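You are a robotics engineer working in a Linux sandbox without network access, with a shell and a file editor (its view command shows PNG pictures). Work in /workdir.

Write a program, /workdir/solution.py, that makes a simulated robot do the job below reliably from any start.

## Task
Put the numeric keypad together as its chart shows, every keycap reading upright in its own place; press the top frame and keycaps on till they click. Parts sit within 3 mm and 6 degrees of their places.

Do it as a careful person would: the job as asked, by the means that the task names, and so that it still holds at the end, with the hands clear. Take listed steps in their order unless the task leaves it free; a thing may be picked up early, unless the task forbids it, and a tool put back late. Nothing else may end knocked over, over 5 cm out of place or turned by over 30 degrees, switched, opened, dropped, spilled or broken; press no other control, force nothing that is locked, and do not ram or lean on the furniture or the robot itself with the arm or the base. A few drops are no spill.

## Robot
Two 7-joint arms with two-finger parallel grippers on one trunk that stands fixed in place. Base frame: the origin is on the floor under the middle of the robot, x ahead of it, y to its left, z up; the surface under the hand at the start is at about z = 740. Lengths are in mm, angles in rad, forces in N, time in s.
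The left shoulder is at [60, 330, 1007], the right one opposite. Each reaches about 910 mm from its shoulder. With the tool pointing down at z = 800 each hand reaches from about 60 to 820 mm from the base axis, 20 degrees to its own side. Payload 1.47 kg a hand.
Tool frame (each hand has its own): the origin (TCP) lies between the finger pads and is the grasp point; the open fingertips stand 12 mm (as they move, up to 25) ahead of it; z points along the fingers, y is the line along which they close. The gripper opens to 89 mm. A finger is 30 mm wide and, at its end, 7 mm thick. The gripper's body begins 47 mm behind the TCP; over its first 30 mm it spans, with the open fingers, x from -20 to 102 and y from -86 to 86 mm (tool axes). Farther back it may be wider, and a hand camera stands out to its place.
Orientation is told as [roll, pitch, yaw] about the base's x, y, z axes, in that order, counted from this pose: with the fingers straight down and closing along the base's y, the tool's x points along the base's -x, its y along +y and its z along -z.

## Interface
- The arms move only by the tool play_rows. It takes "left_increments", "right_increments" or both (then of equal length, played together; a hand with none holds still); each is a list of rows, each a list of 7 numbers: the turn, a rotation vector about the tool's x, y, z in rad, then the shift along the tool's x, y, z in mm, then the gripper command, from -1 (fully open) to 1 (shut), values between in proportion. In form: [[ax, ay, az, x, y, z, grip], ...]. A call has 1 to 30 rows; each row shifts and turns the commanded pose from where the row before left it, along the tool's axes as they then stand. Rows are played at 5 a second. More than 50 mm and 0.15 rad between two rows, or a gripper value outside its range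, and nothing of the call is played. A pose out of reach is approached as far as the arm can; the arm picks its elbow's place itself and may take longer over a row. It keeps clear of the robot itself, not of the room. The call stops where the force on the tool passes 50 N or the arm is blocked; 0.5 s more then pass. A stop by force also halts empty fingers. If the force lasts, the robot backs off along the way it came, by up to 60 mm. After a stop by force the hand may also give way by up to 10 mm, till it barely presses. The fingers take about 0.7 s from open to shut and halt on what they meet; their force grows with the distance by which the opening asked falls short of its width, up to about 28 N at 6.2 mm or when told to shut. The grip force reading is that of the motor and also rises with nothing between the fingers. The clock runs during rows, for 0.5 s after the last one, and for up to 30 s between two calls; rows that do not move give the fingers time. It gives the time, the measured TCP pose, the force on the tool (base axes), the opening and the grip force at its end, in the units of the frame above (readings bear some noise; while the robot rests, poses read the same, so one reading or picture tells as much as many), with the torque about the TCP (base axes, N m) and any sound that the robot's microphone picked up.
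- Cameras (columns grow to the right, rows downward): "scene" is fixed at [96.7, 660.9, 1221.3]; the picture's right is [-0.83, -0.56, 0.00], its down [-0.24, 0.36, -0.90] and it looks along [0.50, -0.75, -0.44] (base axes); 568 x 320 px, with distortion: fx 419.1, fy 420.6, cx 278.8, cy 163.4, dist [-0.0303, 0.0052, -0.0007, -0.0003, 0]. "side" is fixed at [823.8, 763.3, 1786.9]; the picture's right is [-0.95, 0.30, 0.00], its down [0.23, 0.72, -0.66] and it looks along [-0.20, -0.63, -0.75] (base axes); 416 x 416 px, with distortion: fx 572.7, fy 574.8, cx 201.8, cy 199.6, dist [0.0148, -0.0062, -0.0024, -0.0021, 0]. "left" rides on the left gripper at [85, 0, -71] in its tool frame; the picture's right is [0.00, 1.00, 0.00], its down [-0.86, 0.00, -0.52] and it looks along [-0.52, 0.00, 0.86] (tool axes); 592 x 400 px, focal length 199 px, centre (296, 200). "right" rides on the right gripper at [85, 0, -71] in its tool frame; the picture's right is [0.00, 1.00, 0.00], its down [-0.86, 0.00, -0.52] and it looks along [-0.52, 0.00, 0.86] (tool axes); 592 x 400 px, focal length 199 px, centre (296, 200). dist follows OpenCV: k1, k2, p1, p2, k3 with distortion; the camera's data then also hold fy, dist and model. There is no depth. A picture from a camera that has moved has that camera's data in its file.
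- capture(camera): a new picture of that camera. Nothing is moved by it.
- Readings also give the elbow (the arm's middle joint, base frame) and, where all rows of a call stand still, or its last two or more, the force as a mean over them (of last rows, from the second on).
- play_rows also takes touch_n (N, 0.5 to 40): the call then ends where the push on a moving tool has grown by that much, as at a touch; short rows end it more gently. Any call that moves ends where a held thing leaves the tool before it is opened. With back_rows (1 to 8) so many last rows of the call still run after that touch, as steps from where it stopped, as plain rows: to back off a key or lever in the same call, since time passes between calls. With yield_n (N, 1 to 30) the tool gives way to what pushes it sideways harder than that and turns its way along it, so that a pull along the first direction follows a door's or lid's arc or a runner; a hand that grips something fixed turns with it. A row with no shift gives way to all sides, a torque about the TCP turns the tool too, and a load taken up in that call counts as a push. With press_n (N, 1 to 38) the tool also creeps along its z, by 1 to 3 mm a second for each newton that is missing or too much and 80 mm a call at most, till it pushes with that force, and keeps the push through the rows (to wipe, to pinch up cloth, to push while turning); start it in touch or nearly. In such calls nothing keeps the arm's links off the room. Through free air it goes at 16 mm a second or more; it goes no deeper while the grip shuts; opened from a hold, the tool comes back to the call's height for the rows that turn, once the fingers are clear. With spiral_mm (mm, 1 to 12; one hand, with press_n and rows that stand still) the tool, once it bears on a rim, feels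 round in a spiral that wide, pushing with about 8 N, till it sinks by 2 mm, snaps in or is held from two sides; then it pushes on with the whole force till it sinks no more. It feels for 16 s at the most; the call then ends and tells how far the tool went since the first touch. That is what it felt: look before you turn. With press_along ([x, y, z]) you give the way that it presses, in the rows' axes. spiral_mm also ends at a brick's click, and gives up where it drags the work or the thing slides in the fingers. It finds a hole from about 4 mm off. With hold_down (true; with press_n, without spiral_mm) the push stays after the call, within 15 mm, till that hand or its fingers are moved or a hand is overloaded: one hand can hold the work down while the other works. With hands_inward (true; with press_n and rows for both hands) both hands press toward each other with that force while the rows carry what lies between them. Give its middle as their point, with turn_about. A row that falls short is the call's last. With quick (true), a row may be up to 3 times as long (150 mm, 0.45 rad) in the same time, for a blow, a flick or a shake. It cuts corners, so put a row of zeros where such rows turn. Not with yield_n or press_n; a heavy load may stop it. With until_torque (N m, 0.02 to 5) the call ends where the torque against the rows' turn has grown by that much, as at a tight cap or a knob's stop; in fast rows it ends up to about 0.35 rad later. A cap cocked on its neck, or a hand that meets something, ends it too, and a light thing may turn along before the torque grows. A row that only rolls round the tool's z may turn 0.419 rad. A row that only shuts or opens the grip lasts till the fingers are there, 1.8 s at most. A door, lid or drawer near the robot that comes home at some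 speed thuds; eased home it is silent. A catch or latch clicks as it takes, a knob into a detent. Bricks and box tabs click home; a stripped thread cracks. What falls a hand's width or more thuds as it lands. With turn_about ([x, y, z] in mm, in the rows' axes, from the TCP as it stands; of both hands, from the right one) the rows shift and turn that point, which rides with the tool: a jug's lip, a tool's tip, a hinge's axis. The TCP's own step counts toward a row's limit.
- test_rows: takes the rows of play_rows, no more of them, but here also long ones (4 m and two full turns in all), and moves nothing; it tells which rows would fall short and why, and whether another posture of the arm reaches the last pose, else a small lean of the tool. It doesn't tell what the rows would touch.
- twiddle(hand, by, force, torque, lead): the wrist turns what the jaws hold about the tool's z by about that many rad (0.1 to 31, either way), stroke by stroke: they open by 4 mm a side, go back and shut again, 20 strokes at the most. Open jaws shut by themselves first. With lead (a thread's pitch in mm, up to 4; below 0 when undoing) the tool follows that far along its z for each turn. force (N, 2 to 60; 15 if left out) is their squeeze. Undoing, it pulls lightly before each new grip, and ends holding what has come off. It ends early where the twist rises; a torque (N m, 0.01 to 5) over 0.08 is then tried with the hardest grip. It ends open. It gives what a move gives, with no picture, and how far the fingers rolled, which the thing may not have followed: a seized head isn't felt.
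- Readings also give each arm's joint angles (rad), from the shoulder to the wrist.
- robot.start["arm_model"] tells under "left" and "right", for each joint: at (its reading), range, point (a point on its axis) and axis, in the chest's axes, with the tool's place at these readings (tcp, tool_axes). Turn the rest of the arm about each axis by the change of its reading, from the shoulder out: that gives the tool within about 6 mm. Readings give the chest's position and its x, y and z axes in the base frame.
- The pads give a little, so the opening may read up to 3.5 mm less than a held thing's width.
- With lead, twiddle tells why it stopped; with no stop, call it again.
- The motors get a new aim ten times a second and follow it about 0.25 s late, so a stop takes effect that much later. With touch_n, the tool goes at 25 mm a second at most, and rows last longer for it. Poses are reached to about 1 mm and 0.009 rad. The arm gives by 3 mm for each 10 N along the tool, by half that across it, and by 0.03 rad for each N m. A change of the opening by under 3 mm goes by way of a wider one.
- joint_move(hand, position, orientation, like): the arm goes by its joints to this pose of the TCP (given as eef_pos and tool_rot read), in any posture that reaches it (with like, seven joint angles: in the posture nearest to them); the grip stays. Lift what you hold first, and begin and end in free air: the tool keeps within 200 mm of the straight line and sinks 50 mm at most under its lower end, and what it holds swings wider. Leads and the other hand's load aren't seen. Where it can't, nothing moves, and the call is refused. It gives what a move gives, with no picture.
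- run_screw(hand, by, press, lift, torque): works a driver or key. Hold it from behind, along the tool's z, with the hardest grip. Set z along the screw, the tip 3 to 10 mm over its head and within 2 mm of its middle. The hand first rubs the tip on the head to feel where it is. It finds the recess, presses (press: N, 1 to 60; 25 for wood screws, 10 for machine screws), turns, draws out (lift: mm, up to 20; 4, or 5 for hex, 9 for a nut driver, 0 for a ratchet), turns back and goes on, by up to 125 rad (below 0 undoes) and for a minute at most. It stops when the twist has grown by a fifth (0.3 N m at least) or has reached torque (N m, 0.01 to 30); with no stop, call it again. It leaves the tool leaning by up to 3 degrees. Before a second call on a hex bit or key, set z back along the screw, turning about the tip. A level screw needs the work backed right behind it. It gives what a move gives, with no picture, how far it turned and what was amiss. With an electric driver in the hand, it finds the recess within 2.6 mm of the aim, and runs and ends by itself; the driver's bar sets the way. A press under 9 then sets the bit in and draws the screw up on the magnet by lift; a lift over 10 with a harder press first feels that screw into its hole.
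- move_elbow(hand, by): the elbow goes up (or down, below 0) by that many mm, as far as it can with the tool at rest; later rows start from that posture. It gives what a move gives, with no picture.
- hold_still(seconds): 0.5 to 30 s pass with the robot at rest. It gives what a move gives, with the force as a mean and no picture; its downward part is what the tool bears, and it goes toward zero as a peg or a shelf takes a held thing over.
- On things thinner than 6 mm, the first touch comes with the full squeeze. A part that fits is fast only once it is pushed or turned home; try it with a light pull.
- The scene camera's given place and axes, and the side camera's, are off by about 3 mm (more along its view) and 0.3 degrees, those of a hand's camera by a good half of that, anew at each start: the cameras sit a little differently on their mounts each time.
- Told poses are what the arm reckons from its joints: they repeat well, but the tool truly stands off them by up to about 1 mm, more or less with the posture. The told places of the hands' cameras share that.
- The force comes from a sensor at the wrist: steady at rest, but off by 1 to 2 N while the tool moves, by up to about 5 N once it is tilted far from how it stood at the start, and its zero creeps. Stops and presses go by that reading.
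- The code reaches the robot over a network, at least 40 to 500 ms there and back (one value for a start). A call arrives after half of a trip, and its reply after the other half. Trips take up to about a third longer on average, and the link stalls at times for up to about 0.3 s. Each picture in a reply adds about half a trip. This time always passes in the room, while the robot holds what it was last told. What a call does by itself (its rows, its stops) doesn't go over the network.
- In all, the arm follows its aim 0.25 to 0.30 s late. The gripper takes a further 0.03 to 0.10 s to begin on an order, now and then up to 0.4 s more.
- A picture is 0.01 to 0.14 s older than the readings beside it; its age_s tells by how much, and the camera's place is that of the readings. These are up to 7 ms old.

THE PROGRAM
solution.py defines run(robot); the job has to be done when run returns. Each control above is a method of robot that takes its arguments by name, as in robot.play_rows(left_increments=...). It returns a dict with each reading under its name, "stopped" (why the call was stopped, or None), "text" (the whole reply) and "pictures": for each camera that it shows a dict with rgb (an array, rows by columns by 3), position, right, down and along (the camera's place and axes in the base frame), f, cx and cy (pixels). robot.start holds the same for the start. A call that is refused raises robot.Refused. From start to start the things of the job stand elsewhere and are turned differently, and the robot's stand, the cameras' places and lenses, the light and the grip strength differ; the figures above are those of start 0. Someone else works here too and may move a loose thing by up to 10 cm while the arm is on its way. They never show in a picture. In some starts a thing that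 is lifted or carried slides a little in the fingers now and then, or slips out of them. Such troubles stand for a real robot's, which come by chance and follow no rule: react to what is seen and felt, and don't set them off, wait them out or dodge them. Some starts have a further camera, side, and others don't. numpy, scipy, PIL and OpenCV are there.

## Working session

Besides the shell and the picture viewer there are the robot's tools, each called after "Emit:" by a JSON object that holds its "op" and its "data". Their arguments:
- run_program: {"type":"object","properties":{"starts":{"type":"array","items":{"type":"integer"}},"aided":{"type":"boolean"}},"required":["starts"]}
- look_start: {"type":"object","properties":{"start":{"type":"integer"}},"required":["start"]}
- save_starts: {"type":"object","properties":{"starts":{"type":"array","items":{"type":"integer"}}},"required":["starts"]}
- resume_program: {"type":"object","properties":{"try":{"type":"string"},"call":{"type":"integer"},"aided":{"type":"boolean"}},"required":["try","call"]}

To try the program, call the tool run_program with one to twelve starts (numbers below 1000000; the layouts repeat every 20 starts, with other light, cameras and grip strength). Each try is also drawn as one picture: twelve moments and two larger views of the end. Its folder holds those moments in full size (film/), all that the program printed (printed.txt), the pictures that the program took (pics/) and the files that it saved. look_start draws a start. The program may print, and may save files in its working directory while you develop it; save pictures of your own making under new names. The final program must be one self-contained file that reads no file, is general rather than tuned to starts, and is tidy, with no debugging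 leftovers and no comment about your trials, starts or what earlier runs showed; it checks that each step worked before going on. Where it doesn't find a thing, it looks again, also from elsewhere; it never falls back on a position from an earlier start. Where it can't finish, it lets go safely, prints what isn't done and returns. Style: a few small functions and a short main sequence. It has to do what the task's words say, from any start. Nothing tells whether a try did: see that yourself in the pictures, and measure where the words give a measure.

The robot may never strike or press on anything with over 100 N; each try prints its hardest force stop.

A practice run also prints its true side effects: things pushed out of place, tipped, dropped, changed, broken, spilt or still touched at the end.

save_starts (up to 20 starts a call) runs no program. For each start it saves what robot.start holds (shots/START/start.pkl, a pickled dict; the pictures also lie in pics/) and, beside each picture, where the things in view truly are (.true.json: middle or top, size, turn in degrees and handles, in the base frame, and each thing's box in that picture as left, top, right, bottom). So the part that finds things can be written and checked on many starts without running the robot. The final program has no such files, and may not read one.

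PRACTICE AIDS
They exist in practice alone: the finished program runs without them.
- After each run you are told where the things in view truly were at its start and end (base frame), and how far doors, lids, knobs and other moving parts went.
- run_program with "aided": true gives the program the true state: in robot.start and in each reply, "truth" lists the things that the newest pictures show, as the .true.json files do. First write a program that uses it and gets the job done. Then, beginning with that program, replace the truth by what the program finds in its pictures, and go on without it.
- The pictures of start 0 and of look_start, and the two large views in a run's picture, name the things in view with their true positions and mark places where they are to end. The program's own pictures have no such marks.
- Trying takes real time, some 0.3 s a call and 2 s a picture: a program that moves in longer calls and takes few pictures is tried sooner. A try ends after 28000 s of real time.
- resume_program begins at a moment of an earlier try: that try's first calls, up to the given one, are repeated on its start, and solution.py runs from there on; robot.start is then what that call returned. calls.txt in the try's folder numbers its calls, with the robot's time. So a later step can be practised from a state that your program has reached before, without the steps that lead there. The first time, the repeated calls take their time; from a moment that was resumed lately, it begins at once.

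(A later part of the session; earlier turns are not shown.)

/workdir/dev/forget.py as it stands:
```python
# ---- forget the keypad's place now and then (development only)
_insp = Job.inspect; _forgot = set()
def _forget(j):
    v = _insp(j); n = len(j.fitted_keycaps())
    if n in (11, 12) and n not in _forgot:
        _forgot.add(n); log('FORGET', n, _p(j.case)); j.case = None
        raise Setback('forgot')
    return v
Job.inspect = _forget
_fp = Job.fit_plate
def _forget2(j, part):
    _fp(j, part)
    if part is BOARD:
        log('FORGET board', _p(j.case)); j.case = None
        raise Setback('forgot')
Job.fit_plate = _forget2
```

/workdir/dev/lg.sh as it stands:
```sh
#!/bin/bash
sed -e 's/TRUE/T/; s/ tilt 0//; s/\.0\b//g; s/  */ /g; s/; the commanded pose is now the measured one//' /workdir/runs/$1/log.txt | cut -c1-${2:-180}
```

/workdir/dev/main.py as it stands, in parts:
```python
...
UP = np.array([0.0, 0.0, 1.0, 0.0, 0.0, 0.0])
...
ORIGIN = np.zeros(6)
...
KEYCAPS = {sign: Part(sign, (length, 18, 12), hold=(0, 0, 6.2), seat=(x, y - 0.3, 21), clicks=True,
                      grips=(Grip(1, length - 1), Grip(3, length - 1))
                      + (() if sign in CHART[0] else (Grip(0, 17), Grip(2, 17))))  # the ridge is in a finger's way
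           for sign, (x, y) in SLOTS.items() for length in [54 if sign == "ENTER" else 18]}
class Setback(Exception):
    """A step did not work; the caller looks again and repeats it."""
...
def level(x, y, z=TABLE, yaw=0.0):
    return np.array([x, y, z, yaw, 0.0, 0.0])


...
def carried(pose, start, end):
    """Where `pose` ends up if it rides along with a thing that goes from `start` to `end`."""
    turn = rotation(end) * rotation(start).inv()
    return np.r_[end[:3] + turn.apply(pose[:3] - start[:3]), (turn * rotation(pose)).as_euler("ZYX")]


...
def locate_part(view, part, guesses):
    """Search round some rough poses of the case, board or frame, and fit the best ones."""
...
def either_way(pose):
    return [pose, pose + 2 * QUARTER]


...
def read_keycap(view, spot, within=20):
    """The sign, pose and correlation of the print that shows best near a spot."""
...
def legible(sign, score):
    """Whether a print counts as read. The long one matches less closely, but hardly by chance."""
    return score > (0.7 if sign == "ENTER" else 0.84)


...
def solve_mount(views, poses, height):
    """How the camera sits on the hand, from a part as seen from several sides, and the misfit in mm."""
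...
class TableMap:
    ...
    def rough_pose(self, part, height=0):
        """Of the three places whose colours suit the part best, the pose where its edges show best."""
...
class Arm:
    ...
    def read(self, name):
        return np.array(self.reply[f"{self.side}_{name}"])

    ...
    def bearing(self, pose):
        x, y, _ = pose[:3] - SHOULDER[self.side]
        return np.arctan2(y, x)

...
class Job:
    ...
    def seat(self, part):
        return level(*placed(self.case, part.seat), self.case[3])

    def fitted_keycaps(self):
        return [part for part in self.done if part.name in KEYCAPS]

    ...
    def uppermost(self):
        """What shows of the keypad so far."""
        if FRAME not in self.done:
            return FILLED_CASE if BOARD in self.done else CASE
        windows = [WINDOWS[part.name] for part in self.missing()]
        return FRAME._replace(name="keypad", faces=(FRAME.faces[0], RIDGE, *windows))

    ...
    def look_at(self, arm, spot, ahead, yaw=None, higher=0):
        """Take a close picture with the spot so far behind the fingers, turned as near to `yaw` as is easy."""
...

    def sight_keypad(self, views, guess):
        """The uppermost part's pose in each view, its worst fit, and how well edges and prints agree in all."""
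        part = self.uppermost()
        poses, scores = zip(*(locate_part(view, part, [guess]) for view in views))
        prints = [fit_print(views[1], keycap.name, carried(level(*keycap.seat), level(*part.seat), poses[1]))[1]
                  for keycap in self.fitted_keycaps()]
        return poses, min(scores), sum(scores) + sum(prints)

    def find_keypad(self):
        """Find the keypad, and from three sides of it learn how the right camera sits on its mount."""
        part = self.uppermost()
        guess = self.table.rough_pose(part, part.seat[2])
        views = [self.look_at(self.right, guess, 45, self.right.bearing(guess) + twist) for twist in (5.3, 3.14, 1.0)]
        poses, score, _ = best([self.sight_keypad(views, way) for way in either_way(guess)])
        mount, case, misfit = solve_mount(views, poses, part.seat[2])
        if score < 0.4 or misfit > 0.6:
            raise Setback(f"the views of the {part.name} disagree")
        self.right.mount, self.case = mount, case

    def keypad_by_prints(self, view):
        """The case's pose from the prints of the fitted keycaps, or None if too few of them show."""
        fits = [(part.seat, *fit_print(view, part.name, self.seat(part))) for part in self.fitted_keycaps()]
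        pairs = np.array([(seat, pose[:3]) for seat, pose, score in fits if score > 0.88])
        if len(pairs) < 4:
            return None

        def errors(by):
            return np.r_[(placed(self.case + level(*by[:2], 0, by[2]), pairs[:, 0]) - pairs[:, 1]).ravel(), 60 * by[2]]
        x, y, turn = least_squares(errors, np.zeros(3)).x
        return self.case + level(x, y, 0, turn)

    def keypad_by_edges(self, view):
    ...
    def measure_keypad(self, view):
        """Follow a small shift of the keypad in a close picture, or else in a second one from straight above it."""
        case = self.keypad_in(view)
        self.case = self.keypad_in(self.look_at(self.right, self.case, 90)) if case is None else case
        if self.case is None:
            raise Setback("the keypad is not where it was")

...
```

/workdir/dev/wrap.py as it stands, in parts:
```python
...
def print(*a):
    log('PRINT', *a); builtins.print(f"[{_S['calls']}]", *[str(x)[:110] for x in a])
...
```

```bash
cd /workdir/dev; ./lg.sh 030_start203 170 | grep -A5 "insert switch" | cut -c1-140| head -5; ./lg.sh 030_start201 170 | grep -A5 "insert switch" | cut -c1-140| head -5; ./lg.sh 030_start203 170 | awk -F'[][ ]' '$2>=552 && $2<=581' | sed 's/ T .*//' ;  ./lg.sh 030_start201 170 | awk -F'[][ ]' '$2==516 || $2==649' | sed 's/ T .*//'
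```

```text
[50 79s] insert switch board h=0.3 op 66 seat (586.3,-272.4,752|-98.6,0,0) T [587, -272, 759] -98
[51 82s] call right {'press_n': 6, 'yield_n': 2} (597.3,-274,775.5|171.3,0.2,-0.1) F [-0.1 -0.6 4. ] [-0.18 -0.06] op 66 28.1 None 
[58 88s] edges 11 switch board (586.4,-272.3,752.3|-98.6,-0.5,-0.1) off [0.02 0.01 0.29] [-0. -0.45 -0.08] 0.92
[58 88s] FORGET board (590.3,-273,740|-98.6,0,0)
[58 88s] PRINT setback: forgot
[51 85s] insert switch board h=0.5 op 65.9 seat (532,-143,752|-177.1,0,0) T [532, -144, 759] -177
[52 88s] call right {'press_n': 6, 'yield_n': 2} (532.2,-151.7,776|93,0,-0.1) F [ 0.5 -0.1 3.7] [-0.08 0.12] op 65.9 27.8 None 
[59 95s] edges 11 switch board (531.6,-143.2,752.4|-177.1,-0.2,-0.1) off [-0.37 -0.23 0.41] [ 0.03 -0.19 -0.08] 0.96
[59 95s] FORGET board (532.2,-147,740|-177.1,0,0)
[59 95s] PRINT setback: forgot
[552 763s] locate 84 keypad 1 (587.5,-273.4,755|-98.1,0,0) -> (587.4,-273,755.2|-98,-0.3,0.2) 0.67 
[552 763s] locate 85 keypad 1 (587.5,-273.4,755|-98.1,0,0) -> (586.3,-273.3,755.1|-98,-0.6,0.3) 0.38 
[552 763s] locate 86 keypad 1 (587.5,-273.4,755|-98.1,0,0) -> (587.4,-274.2,755.3|-98,0.1,0.3) 0.71 
[552 763s] locate 84 keypad 1 (587.5,-273.4,755|81.9,0,0) -> (587.4,-273,755.3|82,0.4,-0.4) 0.34 
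[552 763s] locate 85 keypad 1 (587.5,-273.4,755|81.9,0,0) -> (588.3,-273.8,755.2|82,0.1,-0.2) 0.61 
[552 763s] locate 86 keypad 1 (587.5,-273.4,755|81.9,0,0) -> (587.5,-274.2,755.5|82,-0,-0.4) 0.48 
[552 763s] mount [ 2.26 -0.29 1.91] [1.23 0.49 0.47] (587,-273.5,740|-98,0,0) 0.53
[552 763s] PRINT setback: the views of the keypad disagree
[569 784s] survey 7 8
[581 804s] locate 91 keypad 1 (588,-273.4,755|-98.1,0,0) -> (587.6,-273,755.4|-98,-0.2,0.2) 0.68 
[581 804s] locate 92 keypad 1 (588,-273.4,755|-98.1,0,0) -> (586.3,-273.4,755|-98,-0.7,0.3) 0.38 
[581 804s] locate 93 keypad 1 (588,-273.4,755|-98.1,0,0) -> (587.3,-274.3,755.3|-98,0.1,0.4) 0.73 
[581 804s] locate 91 keypad 1 (588,-273.4,755|81.9,0,0) -> (587.6,-273,755.4|82,0.3,-0.3) 0.36 
[581 804s] locate 92 keypad 1 (588,-273.4,755|81.9,0,0) -> (588.2,-273.8,755.2|82,0,-0.2) 0.55 
[581 804s] locate 93 keypad 1 (588,-273.4,755|81.9,0,0) -> (587.5,-274.3,755.7|82,0,-0.4) 0.59 
[581 804s] mount [ 2.18 -0.36 1.94] [1.46 0.63 0.72] (587,-273.5,740|-98,0,0) 0.58
[581 804s] PRINT setback: the views of the keypad disagree
[516 789s] locate 69 keypad 1 (531.5,-146.3,755|-177.2,0,0) -> (532.1,-146.1,754.9|-177.3,-0,-0.1) 0.67 
[516 789s] locate 70 keypad 1 (531.5,-146.3,755|-177.2,0,0) -> (532.2,-145.8,755|-177.2,-0.1,-0) 0.83 
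[516 789s] locate 71 keypad 1 (531.5,-146.3,755|-177.2,0,0) -> (531.7,-143.4,754.9|-177.3,0.7,0.2) 0.30 
[516 789s] locate 69 keypad 1 (531.5,-146.3,755|2.8,0,0) -> (532.1,-146,755.1|2.7,-0.2,-0.1) 0.33 
[516 789s] locate 70 keypad 1 (531.5,-146.3,755|2.8,0,0) -> (532.1,-145.7,755.2|2.7,0,-0.2) 0.57 
[516 789s] locate 71 keypad 1 (531.5,-146.3,755|2.8,0,0) -> (532,-146.1,755.3|2.7,0.1,0.2) 0.63 
[516 789s] mount [-1.84 1.67 0.05] [ 1.28 -1.59 -0.87] (531.9,-145.1,740|-177.3,0,0) 0.58
[516 789s] PRINT setback: the views of the keypad disagree
[649 984s] locate 99 keypad 1 (533.1,-146,755|2.7,0,0) -> (531.9,-145.9,755.4|2.7,-0,-0.1) 0.38 
[649 984s] locate 100 keypad 1 (533.1,-146,755|2.7,0,0) -> (532.3,-146.1,755.1|2.7,0,-0) 0.57 
[649 984s] locate 101 keypad 1 (533.1,-146,755|2.7,0,0) -> (532,-145.8,755.1|2.7,0.2,0) 0.68 
[649 984s] locate 99 keypad 1 (533.1,-146,755|-177.3,0,0) -> (531.9,-145.9,755.1|-177.3,-0.1,-0.2) 0.64 
[649 984s] locate 100 keypad 1 (533.1,-146,755|-177.3,0,0) -> (532.3,-146.1,755|-177.3,-0.1,-0.1) 0.80 
[649 984s] locate 101 keypad 1 (533.1,-146,755|-177.3,0,0) -> (531.8,-143.7,755|-177.4,0.4,0.1) 0.31 
[649 984s] mount [-1.69 1.73 -0. ] [ 1.8 -0.98 -0.44] (532,-145.3,740|-177.3,0,0) 0.56
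[649 984s] PRINT setback: the views of the keypad disagree
```

```bash
cd /workdir/dev; python3 - <<'EOF'
s=open('main.py').read()
a=s.index('    def sight_keypad('); b=s.index('    def keypad_by_prints(')
s=s[:a]+'''    def find_keypad(self):
        """Find the keypad on the map, then from close by: by its edges, or by a print once it is half full."""
        part = self.uppermost()
        guess = self.table.rough_pose(part, part.seat[2])
        if len(self.fitted_keycaps()) < 7:
            return self.calibrate(part, guess)
        view = self.look_at(self.right, guess, 50, higher=45)
        sign, pose, score = read_keycap(view, guess + 6 * UP, 45)
        if not legible(sign, score) or KEYCAPS[sign] not in self.done:
            raise Setback("the keypad is not where it seemed to be")
        self.case = carried(ORIGIN, level(*KEYCAPS[sign].seat), pose)
        self.measure_keypad(view)

    def calibrate(self, part, guess):
        """Measure the keypad from three sides, which also tells how the right camera sits on its mount."""
        views = [self.look_at(self.right, guess, 45, self.right.bearing(guess) + twist) for twist in (5.3, 3.14, 1.0)]
        poses, scores = zip(*(locate_part(view, part, either_way(guess)) for view in views))
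        mount, case, misfit = solve_mount(views, poses, part.seat[2])
        if min(scores) < 0.4 or misfit > 0.6:
            raise Setback(f"the views of the {part.name} disagree")
        self.right.mount, self.case = mount, case

'''+s[b:]
open('main.py','w').write(s)
EOF
sed -i 's/(11, 12)/(6, 7, 9, 11, 12)/; /^_fp = /,$d' forget.py; cat main.py wrap.py forget.py > ../solution.py; awk 'length>120' main.py
```

```text
(no output)
```

Emit:
{"op": "run_program", "data": {"starts": [201,203], "aided": true}}

```text
start 201: the program ran to its end; ended at 1225 s after 842 calls; force stops 0; side effects: none; picture: runs/031_start201/film.png
truly, at the start (base frame, mm): keypad case middle [532.0, -147.0, 749.0], turned -177.0 degrees; switch board middle [589.0, -306.0, 746.0], turned -88.0 degrees; top frame middle [542.0, -503.0, 750.0], turned -123.0 degrees; seven keycap middle [647.0, -112.0, 746.0], turned -143.0 degrees; eight keycap middle [526.0, 105.0, 746.0], turned 36.0 degrees; nine keycap middle [678.0, -28.0, 746.0], turned -11.0 degrees; four keycap middle [610.0, 101.0, 746.0], turned -27.0 degrees; five keycap middle [657.0, 87.0, 746.0], turned -146.0 degrees; six keycap middle [425.0, 129.0, 746.0], turned -15.0 degrees; one keycap middle [379.0, -127.0, 746.0], turned 38.0 degrees; two keycap middle [685.0, 38.0, 746.0], turned 107.0 degrees; three keycap middle [446.0, -275.0, 746.0], turned -5.0 degrees; zero keycap middle [646.0, 172.0, 746.0], turned 6.0 degrees; plus keycap middle [497.0, 194.0, 746.0], turned 22.0 degrees; equals keycap middle [704.0, 136.0, 746.0], turned 74.0 degrees; enter keycap middle [584.0, -19.0, 746.0], turned -32.0 degrees
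truly, at the end (base frame, mm): keypad case middle [530.0, -147.0, 749.0], turned -177.0 degrees; switch board middle [530.0, -142.0, 758.0], turned -177.0 degrees; top frame middle [530.0, -147.0, 765.0], turned -177.0 degrees; seven keycap middle [559.0, -188.0, 767.0], turned -176.0 degrees; eight keycap middle [533.0, -190.0, 767.0], turned -177.0 degrees; nine keycap middle [507.0, -192.0, 767.0], turned -177.0 degrees; four keycap middle [557.0, -162.0, 767.0], turned -177.0 degrees; five keycap middle [531.0, -164.0, 767.0], turned -177.0 degrees; six keycap middle [505.0, -166.0, 767.0], turned -177.0 degrees; one keycap middle [555.0, -137.0, 767.0], turned -176.0 degrees; two keycap middle [530.0, -138.0, 767.0], turned -176.0 degrees; three keycap middle [504.0, -140.0, 767.0], turned -176.0 degrees; zero keycap middle [554.0, -111.0, 767.0], turned -176.0 degrees; plus keycap middle [528.0, -112.0, 767.0], turned -176.0 degrees; equals keycap middle [502.0, -114.0, 767.0], turned -176.0 degrees; enter keycap middle [526.0, -86.0, 767.0], turned -177.0 degrees
[260] setback: forgot
[340] setback: forgot
[434] setback: forgot
[598] setback: forgot
[664] setback: forgot
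[842] the keypad is together

start 203: the program ran to its end; ended at 982 s after 726 calls; force stops 0; side effects: none; picture: runs/031_start203/film.png
truly, at the start (base frame, mm): keypad case middle [591.0, -272.0, 749.0], turned -99.0 degrees; switch board middle [390.0, -432.0, 746.0], turned -174.0 degrees; top frame middle [599.0, -588.0, 750.0], turned 151.0 degrees; seven keycap middle [492.0, -25.0, 746.0], turned 135.0 degrees; eight keycap middle [571.0, -68.0, 746.0], turned 131.0 degrees; nine keycap middle [573.0, -166.0, 746.0], turned -99.0 degrees; four keycap middle [462.0, -121.0, 746.0], turned 23.0 degrees; five keycap middle [583.0, -115.0, 746.0], turned 15.0 degrees; six keycap middle [647.0, -180.0, 746.0], turned 47.0 degrees; one keycap middle [797.0, 29.0, 746.0], turned -44.0 degrees; two keycap middle [648.0, -124.0, 746.0], turned 161.0 degrees; three keycap middle [432.0, -57.0, 746.0], turned 69.0 degrees; zero keycap middle [547.0, 129.0, 746.0], turned 132.0 degrees; plus keycap middle [708.0, 117.0, 746.0], turned 77.0 degrees; equals keycap middle [609.0, 23.0, 746.0], turned -129.0 degrees; enter keycap middle [629.0, -25.0, 746.0], turned -160.0 degrees
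truly, at the end (base frame, mm): keypad case middle [588.0, -272.0, 749.0], turned -99.0 degrees; switch board middle [584.0, -272.0, 758.0], turned -99.0 degrees; top frame middle [588.0, -272.0, 765.0], turned -99.0 degrees; seven keycap middle [635.0, -254.0, 767.0], turned -99.0 degrees; eight keycap middle [631.0, -279.0, 767.0], turned -100.0 degrees; nine keycap middle [627.0, -305.0, 767.0], turned -99.0 degrees; four keycap middle [610.0, -250.0, 767.0], turned -99.0 degrees; five keycap middle [606.0, -275.0, 767.0], turned -99.0 degrees; six keycap middle [602.0, -301.0, 767.0], turned -99.0 degrees; one keycap middle [584.0, -246.0, 767.0], turned -99.0 degrees; two keycap middle [580.0, -271.0, 767.0], turned -99.0 degrees; three keycap middle [576.0, -297.0, 767.0], turned -99.0 degrees; zero keycap middle [558.0, -242.0, 767.0], turned -99.0 degrees; plus keycap middle [554.0, -267.0, 767.0], turned -99.0 degrees; equals keycap middle [550.0, -293.0, 767.0], turned -99.0 degrees; enter keycap middle [529.0, -263.0, 767.0], turned -99.0 degrees
[38] setback: the fingers met something beside switch board
[282] setback: forgot
[359] setback: forgot
[454] setback: forgot
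[546] setback: forgot
[654] setback: forgot
[726] the keypad is together
```

```bash
cd /workdir/dev; ./lg.sh 031_start203 170 | awk -F'[][ ]' '$2>=33 && $2<=40' | cut -c1-150; cp main.py main_v7.py; cp main.py ../solution.py; grep -n "truth\|open(\|pickle\|start [0-9]\|debug" ../solution.py
```

```text
[33 52s] locate 8 switch board 2 (389.1,-429.8,740|-174.1,0,0) -> (389.1,-432.3,739.8|-174.1,0.2,0.1) 0.97 T [390, -432, 746] -174
[35 55s] MOVED switch board [390, -432, 746] -174 -> [332, -429, 746] -175 0 hand (391,-441.6,803.2|96,0.2,-0.1)
[38 61s] PRINT setback: the fingers met something beside switch board
```

Emit:
{"op": "run_program", "data": {"starts": [220,221,222,223,224,225,226,227,228,229]}}

```text
start 220: the program ran to its end; ended at 1234 s after 757 calls; force stops 0; side effects: none; picture: runs/032_start220/film.png
truly, at the start (base frame, mm): keypad case middle [572.0, -60.0, 749.0], turned -90.0 degrees; switch board middle [554.0, -229.0, 746.0], turned -114.0 degrees; top frame middle [659.0, -402.0, 750.0], turned 108.0 degrees; seven keycap middle [478.0, 57.0, 746.0], turned -103.0 degrees; eight keycap middle [677.0, 76.0, 746.0], turned -29.0 degrees; nine keycap middle [505.0, 244.0, 746.0], turned 69.0 degrees; four keycap middle [546.0, 148.0, 746.0], turned -2.0 degrees; five keycap middle [614.0, 185.0, 746.0], turned -23.0 degrees; six keycap middle [717.0, 7.0, 746.0], turned -80.0 degrees; one keycap middle [549.0, 76.0, 746.0], turned -32.0 degrees; two keycap middle [571.0, 35.0, 746.0], turned -84.0 degrees; three keycap middle [398.0, 190.0, 746.0], turned -178.0 degrees; zero keycap middle [663.0, 144.0, 746.0], turned -79.0 degrees; plus keycap middle [445.0, -28.0, 746.0], turned 2.0 degrees; equals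 keycap middle [747.0, 163.0, 746.0], turned -53.0 degrees; enter keycap middle [690.0, -161.0, 746.0], turned -153.0 degrees
truly, at the end (base frame, mm): keypad case middle [571.0, -60.0, 749.0], turned -90.0 degrees; switch board middle [567.0, -60.0, 758.0], turned -90.0 degrees; top frame middle [571.0, -60.0, 765.0], turned -90.0 degrees; seven keycap middle [615.0, -34.0, 767.0], turned -90.0 degrees; eight keycap middle [615.0, -60.0, 767.0], turned -90.0 degrees; nine keycap middle [614.0, -86.0, 767.0], turned -90.0 degrees; four keycap middle [589.0, -34.0, 767.0], turned -90.0 degrees; five keycap middle [589.0, -60.0, 767.0], turned -90.0 degrees; six keycap middle [588.0, -86.0, 767.0], turned -90.0 degrees; one keycap middle [563.0, -34.0, 767.0], turned -90.0 degrees; two keycap middle [563.0, -60.0, 767.0], turned -90.0 degrees; three keycap middle [562.0, -86.0, 767.0], turned -90.0 degrees; zero keycap middle [537.0, -34.0, 767.0], turned -90.0 degrees; plus keycap middle [537.0, -60.0, 767.0], turned -90.0 degrees; equals keycap middle [536.0, -86.0, 767.0], turned -90.0 degrees; enter keycap middle [511.0, -60.0, 767.0], turned -90.0 degrees
setback: the switch board is not where it seemed to be
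setback: stopped in row 6 (right hand): the held thing left the tool; the commanded pose is now the measured one
setback: stopped in row 11 (right hand): the held thing left the tool; the commanded pose is now the measured one
setback: stopped in row 1 (right hand): the held thing left the tool; the commanded pose is now the measured one
setback: stopped in row 8 (right hand): the held thing left the tool; the commanded pose is now the measured one
setback: stopped in row 10 (left hand): the held thing left the tool; the commanded pose is now the measured one
setback: stopped in row 4 (right hand): the held thing left the tool; the commanded pose is now the measured one
the keypad is together

start 221: the program ran to its end; ended at 1099 s after 633 calls; force stops 0; side effects: none; picture: runs/032_start221/film.png
truly, at the start (base frame, mm): keypad case middle [532.0, -147.0, 749.0], turned -177.0 degrees; switch board middle [589.0, -306.0, 746.0], turned -88.0 degrees; top frame middle [542.0, -503.0, 750.0], turned -123.0 degrees; seven keycap middle [647.0, -112.0, 746.0], turned -143.0 degrees; eight keycap middle [526.0, 105.0, 746.0], turned 36.0 degrees; nine keycap middle [678.0, -28.0, 746.0], turned -11.0 degrees; four keycap middle [610.0, 101.0, 746.0], turned -27.0 degrees; five keycap middle [657.0, 87.0, 746.0], turned -146.0 degrees; six keycap middle [425.0, 129.0, 746.0], turned -15.0 degrees; one keycap middle [379.0, -127.0, 746.0], turned 38.0 degrees; two keycap middle [685.0, 38.0, 746.0], turned 107.0 degrees; three keycap middle [446.0, -275.0, 746.0], turned -5.0 degrees; zero keycap middle [646.0, 172.0, 746.0], turned 6.0 degrees; plus keycap middle [497.0, 194.0, 746.0], turned 22.0 degrees; equals keycap middle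 [704.0, 136.0, 746.0], turned 74.0 degrees; enter keycap middle [584.0, -19.0, 746.0], turned -32.0 degrees
truly, at the end (base frame, mm): keypad case middle [530.0, -146.0, 749.0], turned -177.0 degrees; switch board middle [530.0, -143.0, 758.0], turned -177.0 degrees; top frame middle [530.0, -146.0, 765.0], turned -177.0 degrees; seven keycap middle [558.0, -189.0, 767.0], turned -178.0 degrees; eight keycap middle [532.0, -191.0, 767.0], turned -177.0 degrees; nine keycap middle [506.0, -192.0, 767.0], turned -177.0 degrees; four keycap middle [557.0, -163.0, 767.0], turned -177.0 degrees; five keycap middle [531.0, -165.0, 767.0], turned -177.0 degrees; six keycap middle [505.0, -166.0, 767.0], turned -177.0 degrees; one keycap middle [555.0, -138.0, 767.0], turned -177.0 degrees; two keycap middle [529.0, -139.0, 767.0], turned -177.0 degrees; three keycap middle [503.0, -140.0, 767.0], turned -177.0 degrees; zero keycap middle [554.0, -112.0, 767.0], turned -177.0 degrees; plus keycap middle [528.0, -113.0, 767.0], turned -177.0 degrees; equals keycap middle [502.0, -114.0, 767.0], turned -177.0 degrees; enter keycap middle [527.0, -87.0, 767.0], turned -177.0 degrees
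setback: top frame did not go home
setback: stopped in row 7 (right hand): the held thing left the tool; the commanded pose is now the measured one
the keypad is together

start 222: the program ran to its end; ended at 914 s after 560 calls; force stops 0; side effects: none; picture: runs/032_start222/film.png
truly, at the start (base frame, mm): keypad case middle [572.0, -160.0, 749.0], turned -90.0 degrees; switch board middle [476.0, -284.0, 746.0], turned -101.0 degrees; top frame middle [650.0, -355.0, 750.0], turned -14.0 degrees; seven keycap middle [401.0, -122.0, 746.0], turned -36.0 degrees; eight keycap middle [690.0, -99.0, 746.0], turned -79.0 degrees; nine keycap middle [731.0, 49.0, 746.0], turned -2.0 degrees; four keycap middle [642.0, -72.0, 746.0], turned 160.0 degrees; five keycap middle [671.0, 60.0, 746.0], turned -22.0 degrees; six keycap middle [432.0, -82.0, 746.0], turned -124.0 degrees; one keycap middle [604.0, 225.0, 746.0], turned 93.0 degrees; two keycap middle [572.0, 97.0, 746.0], turned -35.0 degrees; three keycap middle [629.0, 178.0, 746.0], turned 143.0 degrees; zero keycap middle [432.0, 71.0, 746.0], turned -100.0 degrees; plus keycap middle [524.0, -45.0, 746.0], turned -159.0 degrees; equals keycap middle [618.0, 50.0, 746.0], turned -23.0 degrees; enter keycap middle [581.0, 0.0, 746.0], turned -150.0 degrees
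truly, at the end (base frame, mm): keypad case middle [572.0, -160.0, 749.0], turned -90.0 degrees; switch board middle [568.0, -160.0, 758.0], turned -90.0 degrees; top frame middle [572.0, -160.0, 765.0], turned -90.0 degrees; seven keycap middle [616.0, -134.0, 767.0], turned -90.0 degrees; eight keycap middle [616.0, -160.0, 767.0], turned -90.0 degrees; nine keycap middle [616.0, -186.0, 767.0], turned -90.0 degrees; four keycap middle [590.0, -134.0, 767.0], turned -90.0 degrees; five keycap middle [590.0, -160.0, 767.0], turned -90.0 degrees; six keycap middle [590.0, -186.0, 767.0], turned -90.0 degrees; one keycap middle [564.0, -134.0, 767.0], turned -89.0 degrees; two keycap middle [564.0, -160.0, 767.0], turned -90.0 degrees; three keycap middle [564.0, -186.0, 767.0], turned -90.0 degrees; zero keycap middle [538.0, -134.0, 767.0], turned -90.0 degrees; plus keycap middle [538.0, -160.0, 767.0], turned -89.0 degrees; equals keycap middle [538.0, -186.0, 767.0], turned -90.0 degrees; enter keycap middle [512.0, -160.0, 767.0], turned -90.0 degrees
setback: switch board sits badly in the fingers
the keypad is together

start 223: the program ran to its end; ended at 918 s after 631 calls; force stops 1, the hardest at 50 N; side effects: none; picture: runs/032_start223/film.png
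truly, at the start (base frame, mm): keypad case middle [591.0, -272.0, 749.0], turned -99.0 degrees; switch board middle [390.0, -432.0, 746.0], turned -174.0 degrees; top frame middle [599.0, -588.0, 750.0], turned 151.0 degrees; seven keycap middle [492.0, -25.0, 746.0], turned 135.0 degrees; eight keycap middle [571.0, -68.0, 746.0], turned 131.0 degrees; nine keycap middle [573.0, -166.0, 746.0], turned -99.0 degrees; four keycap middle [462.0, -121.0, 746.0], turned 23.0 degrees; five keycap middle [583.0, -115.0, 746.0], turned 15.0 degrees; six keycap middle [647.0, -180.0, 746.0], turned 47.0 degrees; one keycap middle [797.0, 29.0, 746.0], turned -44.0 degrees; two keycap middle [648.0, -124.0, 746.0], turned 161.0 degrees; three keycap middle [432.0, -57.0, 746.0], turned 69.0 degrees; zero keycap middle [547.0, 129.0, 746.0], turned 132.0 degrees; plus keycap middle [708.0, 117.0, 746.0], turned 77.0 degrees; equals keycap middle [609.0, 23.0, 746.0], turned -129.0 degrees; enter keycap middle [629.0, -25.0, 746.0], turned -160.0 degrees
truly, at the end (base frame, mm): keypad case middle [587.0, -274.0, 749.0], turned -99.0 degrees; switch board middle [582.0, -274.0, 758.0], turned -99.0 degrees; top frame middle [587.0, -274.0, 765.0], turned -99.0 degrees; seven keycap middle [634.0, -256.0, 767.0], turned -99.0 degrees; eight keycap middle [630.0, -281.0, 767.0], turned -99.0 degrees; nine keycap middle [626.0, -307.0, 767.0], turned -99.0 degrees; four keycap middle [608.0, -252.0, 767.0], turned -99.0 degrees; five keycap middle [604.0, -278.0, 767.0], turned -98.0 degrees; six keycap middle [600.0, -303.0, 767.0], turned -100.0 degrees; one keycap middle [582.0, -248.0, 767.0], turned -99.0 degrees; two keycap middle [578.0, -274.0, 767.0], turned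 -98.0 degrees; three keycap middle [575.0, -299.0, 767.0], turned -99.0 degrees; zero keycap middle [557.0, -244.0, 767.0], turned -99.0 degrees; plus keycap middle [553.0, -270.0, 767.0], turned -99.0 degrees; equals keycap middle [549.0, -295.0, 767.0], turned -99.0 degrees; enter keycap middle [527.0, -266.0, 767.0], turned -99.0 degrees
setback: stopped in row 2 (right hand): the force on the tool passed its limit at 50 N (the readings are from after the stop); the commanded pose is now the measured one
setback: switch board sits badly in the fingers
setback: switch board did not go home
the keypad is together

start 224: the program ran to its end; ended at 729 s after 542 calls; force stops 0; side effects: none; picture: runs/032_start224/film.png
truly, at the start (base frame, mm): keypad case middle [411.0, -314.0, 749.0], turned 83.0 degrees; switch board middle [667.0, -405.0, 746.0], turned 119.0 degrees; top frame middle [638.0, -587.0, 750.0], turned 61.0 degrees; seven keycap middle [753.0, -166.0, 746.0], turned -176.0 degrees; eight keycap middle [563.0, 52.0, 746.0], turned 140.0 degrees; nine keycap middle [493.0, -52.0, 746.0], turned 44.0 degrees; four keycap middle [688.0, 103.0, 746.0], turned -75.0 degrees; five keycap middle [663.0, -186.0, 746.0], turned -117.0 degrees; six keycap middle [712.0, -168.0, 746.0], turned 66.0 degrees; one keycap middle [475.0, -212.0, 746.0], turned 13.0 degrees; two keycap middle [608.0, -135.0, 746.0], turned -5.0 degrees; three keycap middle [737.0, -266.0, 746.0], turned 158.0 degrees; zero keycap middle [819.0, 21.0, 746.0], turned 37.0 degrees; plus keycap middle [474.0, -124.0, 746.0], turned -107.0 degrees; equals keycap middle [554.0, -165.0, 746.0], turned -142.0 degrees; enter keycap middle [675.0, -57.0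, 746.0], turned 151.0 degrees
truly, at the end (base frame, mm): keypad case middle [409.0, -313.0, 749.0], turned 83.0 degrees; switch board middle [413.0, -313.0, 758.0], turned 83.0 degrees; top frame middle [409.0, -313.0, 765.0], turned 83.0 degrees; seven keycap middle [362.0, -333.0, 767.0], turned 83.0 degrees; eight keycap middle [365.0, -307.0, 767.0], turned 83.0 degrees; nine keycap middle [368.0, -281.0, 767.0], turned 83.0 degrees; four keycap middle [388.0, -336.0, 767.0], turned 83.0 degrees; five keycap middle [391.0, -310.0, 767.0], turned 83.0 degrees; six keycap middle [394.0, -284.0, 767.0], turned 83.0 degrees; one keycap middle [413.0, -339.0, 767.0], turned 83.0 degrees; two keycap middle [417.0, -313.0, 767.0], turned 83.0 degrees; three keycap middle [420.0, -288.0, 767.0], turned 83.0 degrees; zero keycap middle [439.0, -343.0, 767.0], turned 83.0 degrees; plus keycap middle [442.0, -317.0, 767.0], turned 83.0 degrees; equals keycap middle [446.0, -291.0, 767.0], turned 83.0 degrees; enter keycap middle [468.0, -320.0, 767.0], turned 83.0 degrees
setback: stopped in row 11 (right hand): the held thing left the tool; the commanded pose is now the measured one
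the keypad is together

start 225: the program ran to its end; ended at 739 s after 467 calls; force stops 0; side effects: none; picture: runs/032_start225/film.png
truly, at the start (base frame, mm): keypad case middle [407.0, -160.0, 749.0], turned 16.0 degrees; switch board middle [648.0, -240.0, 746.0], turned -161.0 degrees; top frame middle [538.0, -548.0, 750.0], turned -20.0 degrees; seven keycap middle [302.0, -23.0, 746.0], turned -60.0 degrees; eight keycap middle [537.0, -193.0, 746.0], turned -16.0 degrees; nine keycap middle [562.0, -22.0, 746.0], turned -145.0 degrees; four keycap middle [526.0, -421.0, 746.0], turned -54.0 degrees; five keycap middle [510.0, -46.0, 746.0], turned 1.0 degrees; six keycap middle [522.0, 77.0, 746.0], turned 175.0 degrees; one keycap middle [730.0, -42.0, 746.0], turned -32.0 degrees; two keycap middle [684.0, -37.0, 746.0], turned 1.0 degrees; three keycap middle [404.0, 111.0, 746.0], turned 179.0 degrees; zero keycap middle [598.0, 41.0, 746.0], turned 43.0 degrees; plus keycap middle [555.0, -127.0, 746.0], turned -18.0 degrees; equals keycap middle [528.0, -312.0, 746.0], turned 40.0 degrees; enter keycap middle [650.0, 139.0, 746.0], turned -175.0 degrees
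truly, at the end (base frame, mm): keypad case middle [406.0, -161.0, 749.0], turned 17.0 degrees; switch board middle [406.0, -164.0, 758.0], turned 17.0 degrees; top frame middle [406.0, -161.0, 765.0], turned 17.0 degrees; seven keycap middle [367.0, -126.0, 767.0], turned 17.0 degrees; eight keycap middle [392.0, -118.0, 767.0], turned 17.0 degrees; nine keycap middle [417.0, -111.0, 767.0], turned 16.0 degrees; four keycap middle [375.0, -151.0, 767.0], turned 17.0 degrees; five keycap middle [400.0, -143.0, 767.0], turned 17.0 degrees; six keycap middle [425.0, -136.0, 767.0], turned 16.0 degrees; one keycap middle [382.0, -176.0, 767.0], turned 17.0 degrees; two keycap middle [407.0, -168.0, 767.0], turned 17.0 degrees; three keycap middle [432.0, -161.0, 767.0], turned 17.0 degrees; zero keycap middle [390.0, -200.0, 767.0], turned 17.0 degrees; plus keycap middle [415.0, -193.0, 767.0], turned 17.0 degrees; equals keycap middle [440.0, -185.0, 767.0], turned 17.0 degrees; enter keycap middle [422.0, -218.0, 767.0], turned 16.0 degrees
the keypad is together

start 226: the program ran to its end; ended at 1095 s after 637 calls; force stops 0; side effects: none; picture: runs/032_start226/film.png
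truly, at the start (base frame, mm): keypad case middle [657.0, -144.0, 749.0], turned -76.0 degrees; switch board middle [491.0, -293.0, 746.0], turned -89.0 degrees; top frame middle [577.0, -507.0, 750.0], turned 36.0 degrees; seven keycap middle [394.0, 168.0, 746.0], turned 155.0 degrees; eight keycap middle [545.0, 242.0, 746.0], turned 162.0 degrees; nine keycap middle [734.0, 34.0, 746.0], turned -110.0 degrees; four keycap middle [649.0, 24.0, 746.0], turned 6.0 degrees; five keycap middle [526.0, -133.0, 746.0], turned -126.0 degrees; six keycap middle [484.0, -74.0, 746.0], turned -93.0 degrees; one keycap middle [634.0, -47.0, 746.0], turned -104.0 degrees; two keycap middle [378.0, -108.0, 746.0], turned -46.0 degrees; three keycap middle [513.0, 36.0, 746.0], turned -27.0 degrees; zero keycap middle [438.0, -102.0, 746.0], turned 28.0 degrees; plus keycap middle [831.0, 136.0, 746.0], turned 75.0 degrees; equals keycap middle [598.0, 164.0, 746.0], turned -122.0 degrees; enter keycap middle [657.0, 88.0, 746.0], turned -168.0 degrees
truly, at the end (base frame, mm): keypad case middle [655.0, -144.0, 749.0], turned -77.0 degrees; switch board middle [652.0, -145.0, 758.0], turned -77.0 degrees; top frame middle [655.0, -144.0, 765.0], turned -77.0 degrees; seven keycap middle [693.0, -109.0, 767.0], turned -76.0 degrees; eight keycap middle [699.0, -134.0, 767.0], turned -76.0 degrees; nine keycap middle [705.0, -159.0, 767.0], turned -77.0 degrees; four keycap middle [667.0, -115.0, 767.0], turned -77.0 degrees; five keycap middle [673.0, -140.0, 767.0], turned -77.0 degrees; six keycap middle [679.0, -165.0, 767.0], turned -77.0 degrees; one keycap middle [642.0, -121.0, 767.0], turned -76.0 degrees; two keycap middle [648.0, -146.0, 767.0], turned -77.0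 degrees; three keycap middle [654.0, -171.0, 767.0], turned -77.0 degrees; zero keycap middle [617.0, -127.0, 767.0], turned -77.0 degrees; plus keycap middle [623.0, -152.0, 767.0], turned -77.0 degrees; equals keycap middle [629.0, -177.0, 767.0], turned -76.0 degrees; enter keycap middle [598.0, -158.0, 767.0], turned -77.0 degrees
the keypad is together

start 227: the program ran to its end; ended at 890 s after 596 calls; force stops 0; side effects: none; picture: runs/032_start227/film.png
truly, at the start (base frame, mm): keypad case middle [553.0, -128.0, 749.0], turned 178.0 degrees; switch board middle [477.0, -314.0, 746.0], turned -116.0 degrees; top frame middle [424.0, -510.0, 750.0], turned -36.0 degrees; seven keycap middle [676.0, -110.0, 746.0], turned -57.0 degrees; eight keycap middle [452.0, -102.0, 746.0], turned -71.0 degrees; nine keycap middle [540.0, 249.0, 746.0], turned 171.0 degrees; four keycap middle [660.0, 17.0, 746.0], turned 42.0 degrees; five keycap middle [599.0, 13.0, 746.0], turned 43.0 degrees; six keycap middle [577.0, 95.0, 746.0], turned -50.0 degrees; one keycap middle [620.0, 67.0, 746.0], turned -167.0 degrees; two keycap middle [466.0, -22.0, 746.0], turned 109.0 degrees; three keycap middle [442.0, 143.0, 746.0], turned -96.0 degrees; zero keycap middle [674.0, 67.0, 746.0], turned 122.0 degrees; plus keycap middle [695.0, 199.0, 746.0], turned 121.0 degrees; equals keycap middle [660.0, -298.0, 746.0], turned 16.0 degrees; enter keycap middle [444.0, 198.0, 746.0], turned 7.0 degrees
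truly, at the end (base frame, mm): keypad case middle [553.0, -127.0, 749.0], turned 178.0 degrees; switch board middle [553.0, -123.0, 758.0], turned 178.0 degrees; top frame middle [553.0, -127.0, 765.0], turned 178.0 degrees; seven keycap middle [578.0, -171.0, 767.0], turned 178.0 degrees; eight keycap middle [552.0, -171.0, 767.0], turned 179.0 degrees; nine keycap middle [526.0, -170.0, 767.0], turned 178.0 degrees; four keycap middle [578.0, -145.0, 767.0], turned 178.0 degrees; five keycap middle [553.0, -145.0, 767.0], turned 178.0 degrees; six keycap middle [527.0, -144.0, 767.0], turned 178.0 degrees; one keycap middle [579.0, -120.0, 767.0], turned 178.0 degrees; two keycap middle [553.0, -119.0, 767.0], turned 178.0 degrees; three keycap middle [527.0, -118.0, 767.0], turned 178.0 degrees; zero keycap middle [580.0, -94.0, 767.0], turned 178.0 degrees; plus keycap middle [554.0, -93.0, 767.0], turned 178.0 degrees; equals keycap middle [528.0, -92.0, 767.0], turned 178.0 degrees; enter keycap middle [555.0, -67.0, 767.0], turned 178.0 degrees
the keypad is together

start 228: the program ran to its end; ended at 784 s after 509 calls; force stops 0; side effects: none; picture: runs/032_start228/film.png
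truly, at the start (base frame, mm): keypad case middle [551.0, -225.0, 749.0], turned -91.0 degrees; switch board middle [559.0, -414.0, 746.0], turned 75.0 degrees; top frame middle [564.0, -598.0, 750.0], turned 102.0 degrees; seven keycap middle [340.0, -194.0, 746.0], turned 130.0 degrees; eight keycap middle [463.0, 122.0, 746.0], turned -144.0 degrees; nine keycap middle [648.0, -48.0, 746.0], turned -132.0 degrees; four keycap middle [682.0, -306.0, 746.0], turned -48.0 degrees; five keycap middle [579.0, -78.0, 746.0], turned -144.0 degrees; six keycap middle [393.0, 18.0, 746.0], turned -109.0 degrees; one keycap middle [505.0, -87.0, 746.0], turned 171.0 degrees; two keycap middle [705.0, -38.0, 746.0], turned 13.0 degrees; three keycap middle [678.0, 132.0, 746.0], turned -98.0 degrees; zero keycap middle [440.0, -88.0, 746.0], turned -135.0 degrees; plus keycap middle [654.0, -94.0, 746.0], turned 6.0 degrees; equals keycap middle [564.0, 65.0, 746.0], turned -66.0 degrees; enter keycap middle [708.0, 29.0, 746.0], turned -33.0 degrees
truly, at the end (base frame, mm): keypad case middle [551.0, -224.0, 749.0], turned -92.0 degrees; switch board middle [547.0, -224.0, 758.0], turned -92.0 degrees; top frame middle [551.0, -224.0, 765.0], turned -91.0 degrees; seven keycap middle [596.0, -199.0, 767.0], turned -91.0 degrees; eight keycap middle [595.0, -225.0, 767.0], turned -91.0 degrees; nine keycap middle [594.0, -251.0, 767.0], turned -91.0 degrees; four keycap middle [570.0, -198.0, 767.0], turned -92.0 degrees; five keycap middle [569.0, -224.0, 767.0], turned -92.0 degrees; six keycap middle [568.0, -250.0, 767.0], turned -92.0 degrees; one keycap middle [544.0, -198.0, 767.0], turned -91.0 degrees; two keycap middle [543.0, -224.0, 767.0], turned -92.0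 degrees; three keycap middle [542.0, -250.0, 767.0], turned -92.0 degrees; zero keycap middle [518.0, -197.0, 767.0], turned -91.0 degrees; plus keycap middle [517.0, -223.0, 767.0], turned -92.0 degrees; equals keycap middle [516.0, -249.0, 767.0], turned -92.0 degrees; enter keycap middle [491.0, -222.0, 767.0], turned -92.0 degrees
the keypad is together

start 229: the program ran to its end; ended at 1032 s after 769 calls; force stops 0; side effects: none; picture: runs/032_start229/film.png
truly, at the start (base frame, mm): keypad case middle [698.0, -133.0, 749.0], turned 8.0 degrees; switch board middle [514.0, -287.0, 746.0], turned -84.0 degrees; top frame middle [593.0, -472.0, 750.0], turned 171.0 degrees; seven keycap middle [421.0, 66.0, 746.0], turned -45.0 degrees; eight keycap middle [657.0, 134.0, 746.0], turned 118.0 degrees; nine keycap middle [518.0, 94.0, 746.0], turned -154.0 degrees; four keycap middle [496.0, -181.0, 746.0], turned -168.0 degrees; five keycap middle [403.0, 107.0, 746.0], turned 31.0 degrees; six keycap middle [639.0, -4.0, 746.0], turned 137.0 degrees; one keycap middle [708.0, 212.0, 746.0], turned -88.0 degrees; two keycap middle [733.0, 66.0, 746.0], turned 90.0 degrees; three keycap middle [561.0, -86.0, 746.0], turned 72.0 degrees; zero keycap middle [571.0, -176.0, 746.0], turned -24.0 degrees; plus keycap middle [676.0, 52.0, 746.0], turned -175.0 degrees; equals keycap middle [632.0, 49.0, 746.0], turned -129.0 degrees; enter keycap middle [539.0, 16.0, 746.0], turned 22.0 degrees
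truly, at the end (base frame, mm): keypad case middle [698.0, -133.0, 749.0], turned 7.0 degrees; switch board middle [699.0, -136.0, 758.0], turned 7.0 degrees; top frame middle [698.0, -133.0, 765.0], turned 7.0 degrees; seven keycap middle [667.0, -92.0, 767.0], turned 7.0 degrees; eight keycap middle [693.0, -89.0, 767.0], turned 7.0 degrees; nine keycap middle [719.0, -85.0, 767.0], turned 7.0 degrees; four keycap middle [670.0, -118.0, 767.0], turned 7.0 degrees; five keycap middle [696.0, -114.0, 767.0], turned 7.0 degrees; six keycap middle [722.0, -111.0, 767.0], turned 6.0 degrees; one keycap middle [674.0, -143.0, 767.0], turned 7.0 degrees; two keycap middle [699.0, -140.0, 767.0], turned 7.0 degrees; three keycap middle [725.0, -137.0, 767.0], turned 7.0 degrees; zero keycap middle [677.0, -169.0, 767.0], turned 7.0 degrees; plus keycap middle [703.0, -166.0, 767.0], turned 7.0 degrees; equals keycap middle [728.0, -163.0, 767.0], turned 6.0 degrees; enter keycap middle [706.0, -192.0, 767.0], turned 7.0 degrees
setback: 0 sits badly in the fingers
setback: 8 did not go home
the keypad is together
```

```bash
cd /workdir/runs/032_start223; ls pics | head -40 | tr '\n' ' '; ls film; sed -n 28,75p calls.txt | tr '\n' ';'; cat printed.txt
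```

```text
000_left.json 000_left.png 000_right.json 000_right.png 000_scene.json 000_scene.png 000_side.json 000_side.png 007_left.json 007_left.png 013_right.json 013_right.png 017_right.json 017_right.png 020_right.json 020_right.png 025_right.json 025_right.png 031_right.json 031_right.png 037_right.json 037_right.png 041_right.json 041_right.png 065_left.json 065_left.png 071_right.json 071_right.png 076_right.json 076_right.png 079_right.json 079_right.png 085_right.json 085_right.png 097_right.json 097_right.png 101_right.json 101_right.png 116_left.json 116_left.png 00_0s.png
01_43s.png
02_82s.png
03_105s.png
04_153s.png
05_215s.png
06_301s.png
07_425s.png
08_584s.png
09_682s.png
10_799s.png
11_918s.png
28 44.4 s move_elbow;29 45.2 s play_rows;30 46.1 s play_rows;31 46.2 s capture;32 53.4 s play_rows;33 54.3 s play_rows;34 54.4 s capture;35 56.1 s play_rows;36 57.7 s play_rows;37 59.6 s play_rows;38 60.9 s play_rows;39 63.3 s play_rows;40 65.0 s play_rows;41 65.9 s play_rows;42 67.3 s play_rows;43 70.9 s play_rows;44 73.1 s play_rows;45 74.5 s play_rows;46 75.6 s play_rows;47 77.1 s play_rows;48 77.9 s play_rows;49 79.6 s play_rows;50 82.5 s play_rows;51 84.1 s play_rows;52 85.0 s play_rows;53 85.1 s capture;54 86.3 s play_rows;55 87.9 s play_rows;56 90.0 s play_rows;57 90.8 s play_rows;58 90.9 s capture;59 92.2 s move_elbow;60 94.2 s play_rows;61 95.1 s play_rows;62 95.2 s capture;63 97.5 s play_rows;64 99.2 s play_rows;65 99.3 s capture;66 105.3 s play_rows;67 107.8 s play_rows;68 108.7 s play_rows;69 108.9 s capture;70 110.5 s play_rows;71 113.4 s play_rows;72 115.3 s play_rows;73 116.5 s play_rows;74 119.0 s play_rows;75 120.8 s play_rows;setback: stopped in row 2 (right hand): the force on the tool passed its limit at 50 N (the readings are from after the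 stop); the commanded pose is now the measured one
setback: switch board sits badly in the fingers
setback: switch board did not go home
the keypad is together
```

View /workdir/runs/032_start223/film.png

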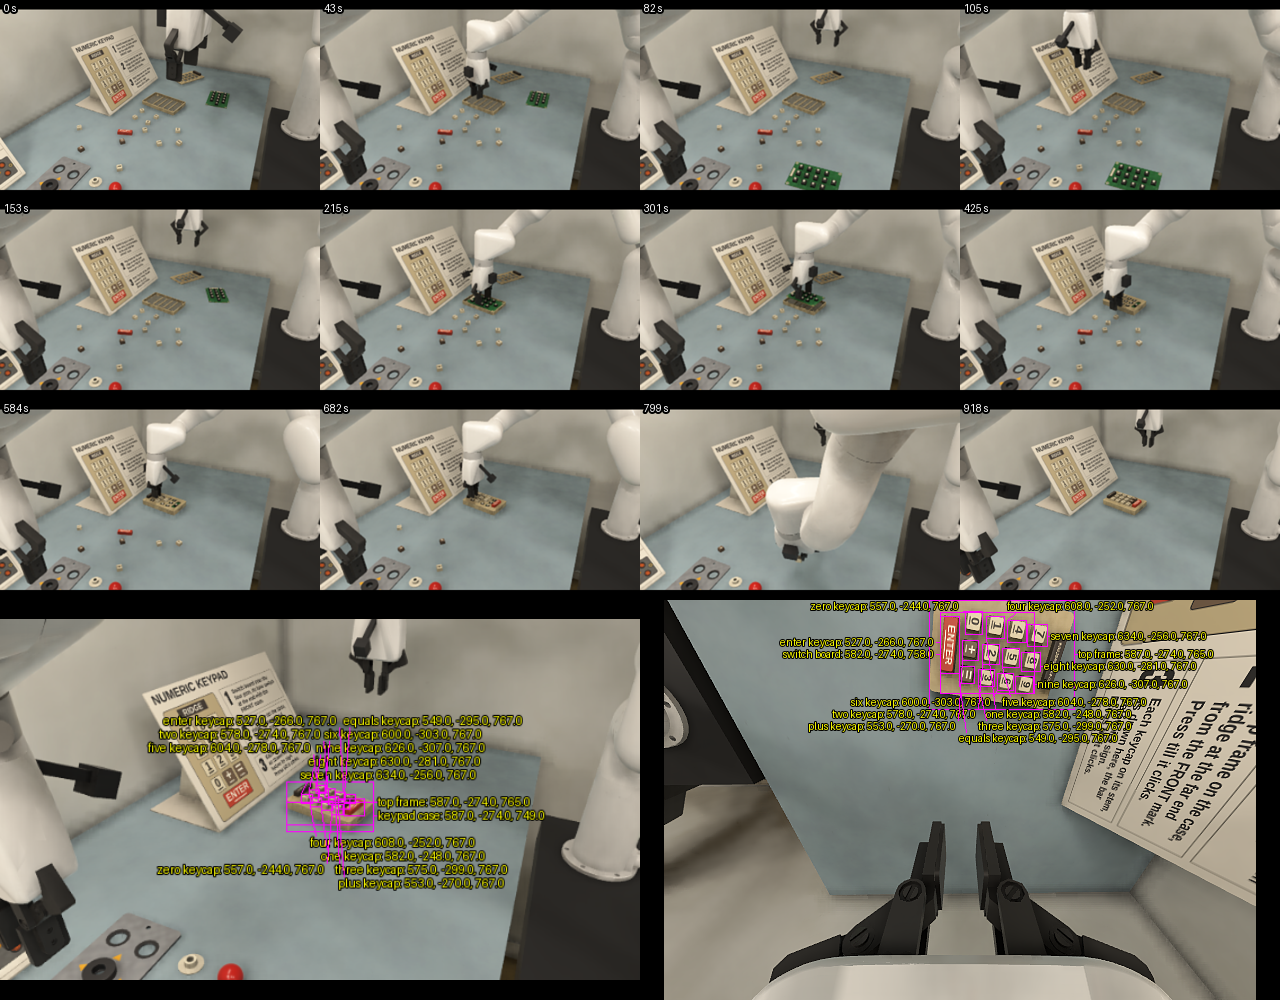

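```bash
cd /workdir; cat > solution.py <<'EOF'
def show(tag, r):
    t = {x['name']: x for x in r.get('truth') or []}
    print(tag, r['clock'], r['right_eef_pos'], r['right_tool_rot'], r['right_ft_force'], r['right_torque'], r['right_opening'], r['right_grip_force'], r['right_elbow'], r['right_joint angles'], r.get('heard'), r['stopped'], [(t[n]['centre'], t[n]['yaw'], t[n]['tilt']) for n in ('switch board',) if n in t])
def run(robot):
    show('start', robot.start)
    for k in range(3):
        show(k, robot.play_rows(right_increments=[[0,0,0,0,0,-4,1]]*2))
EOF
```

```text
(no output)
```

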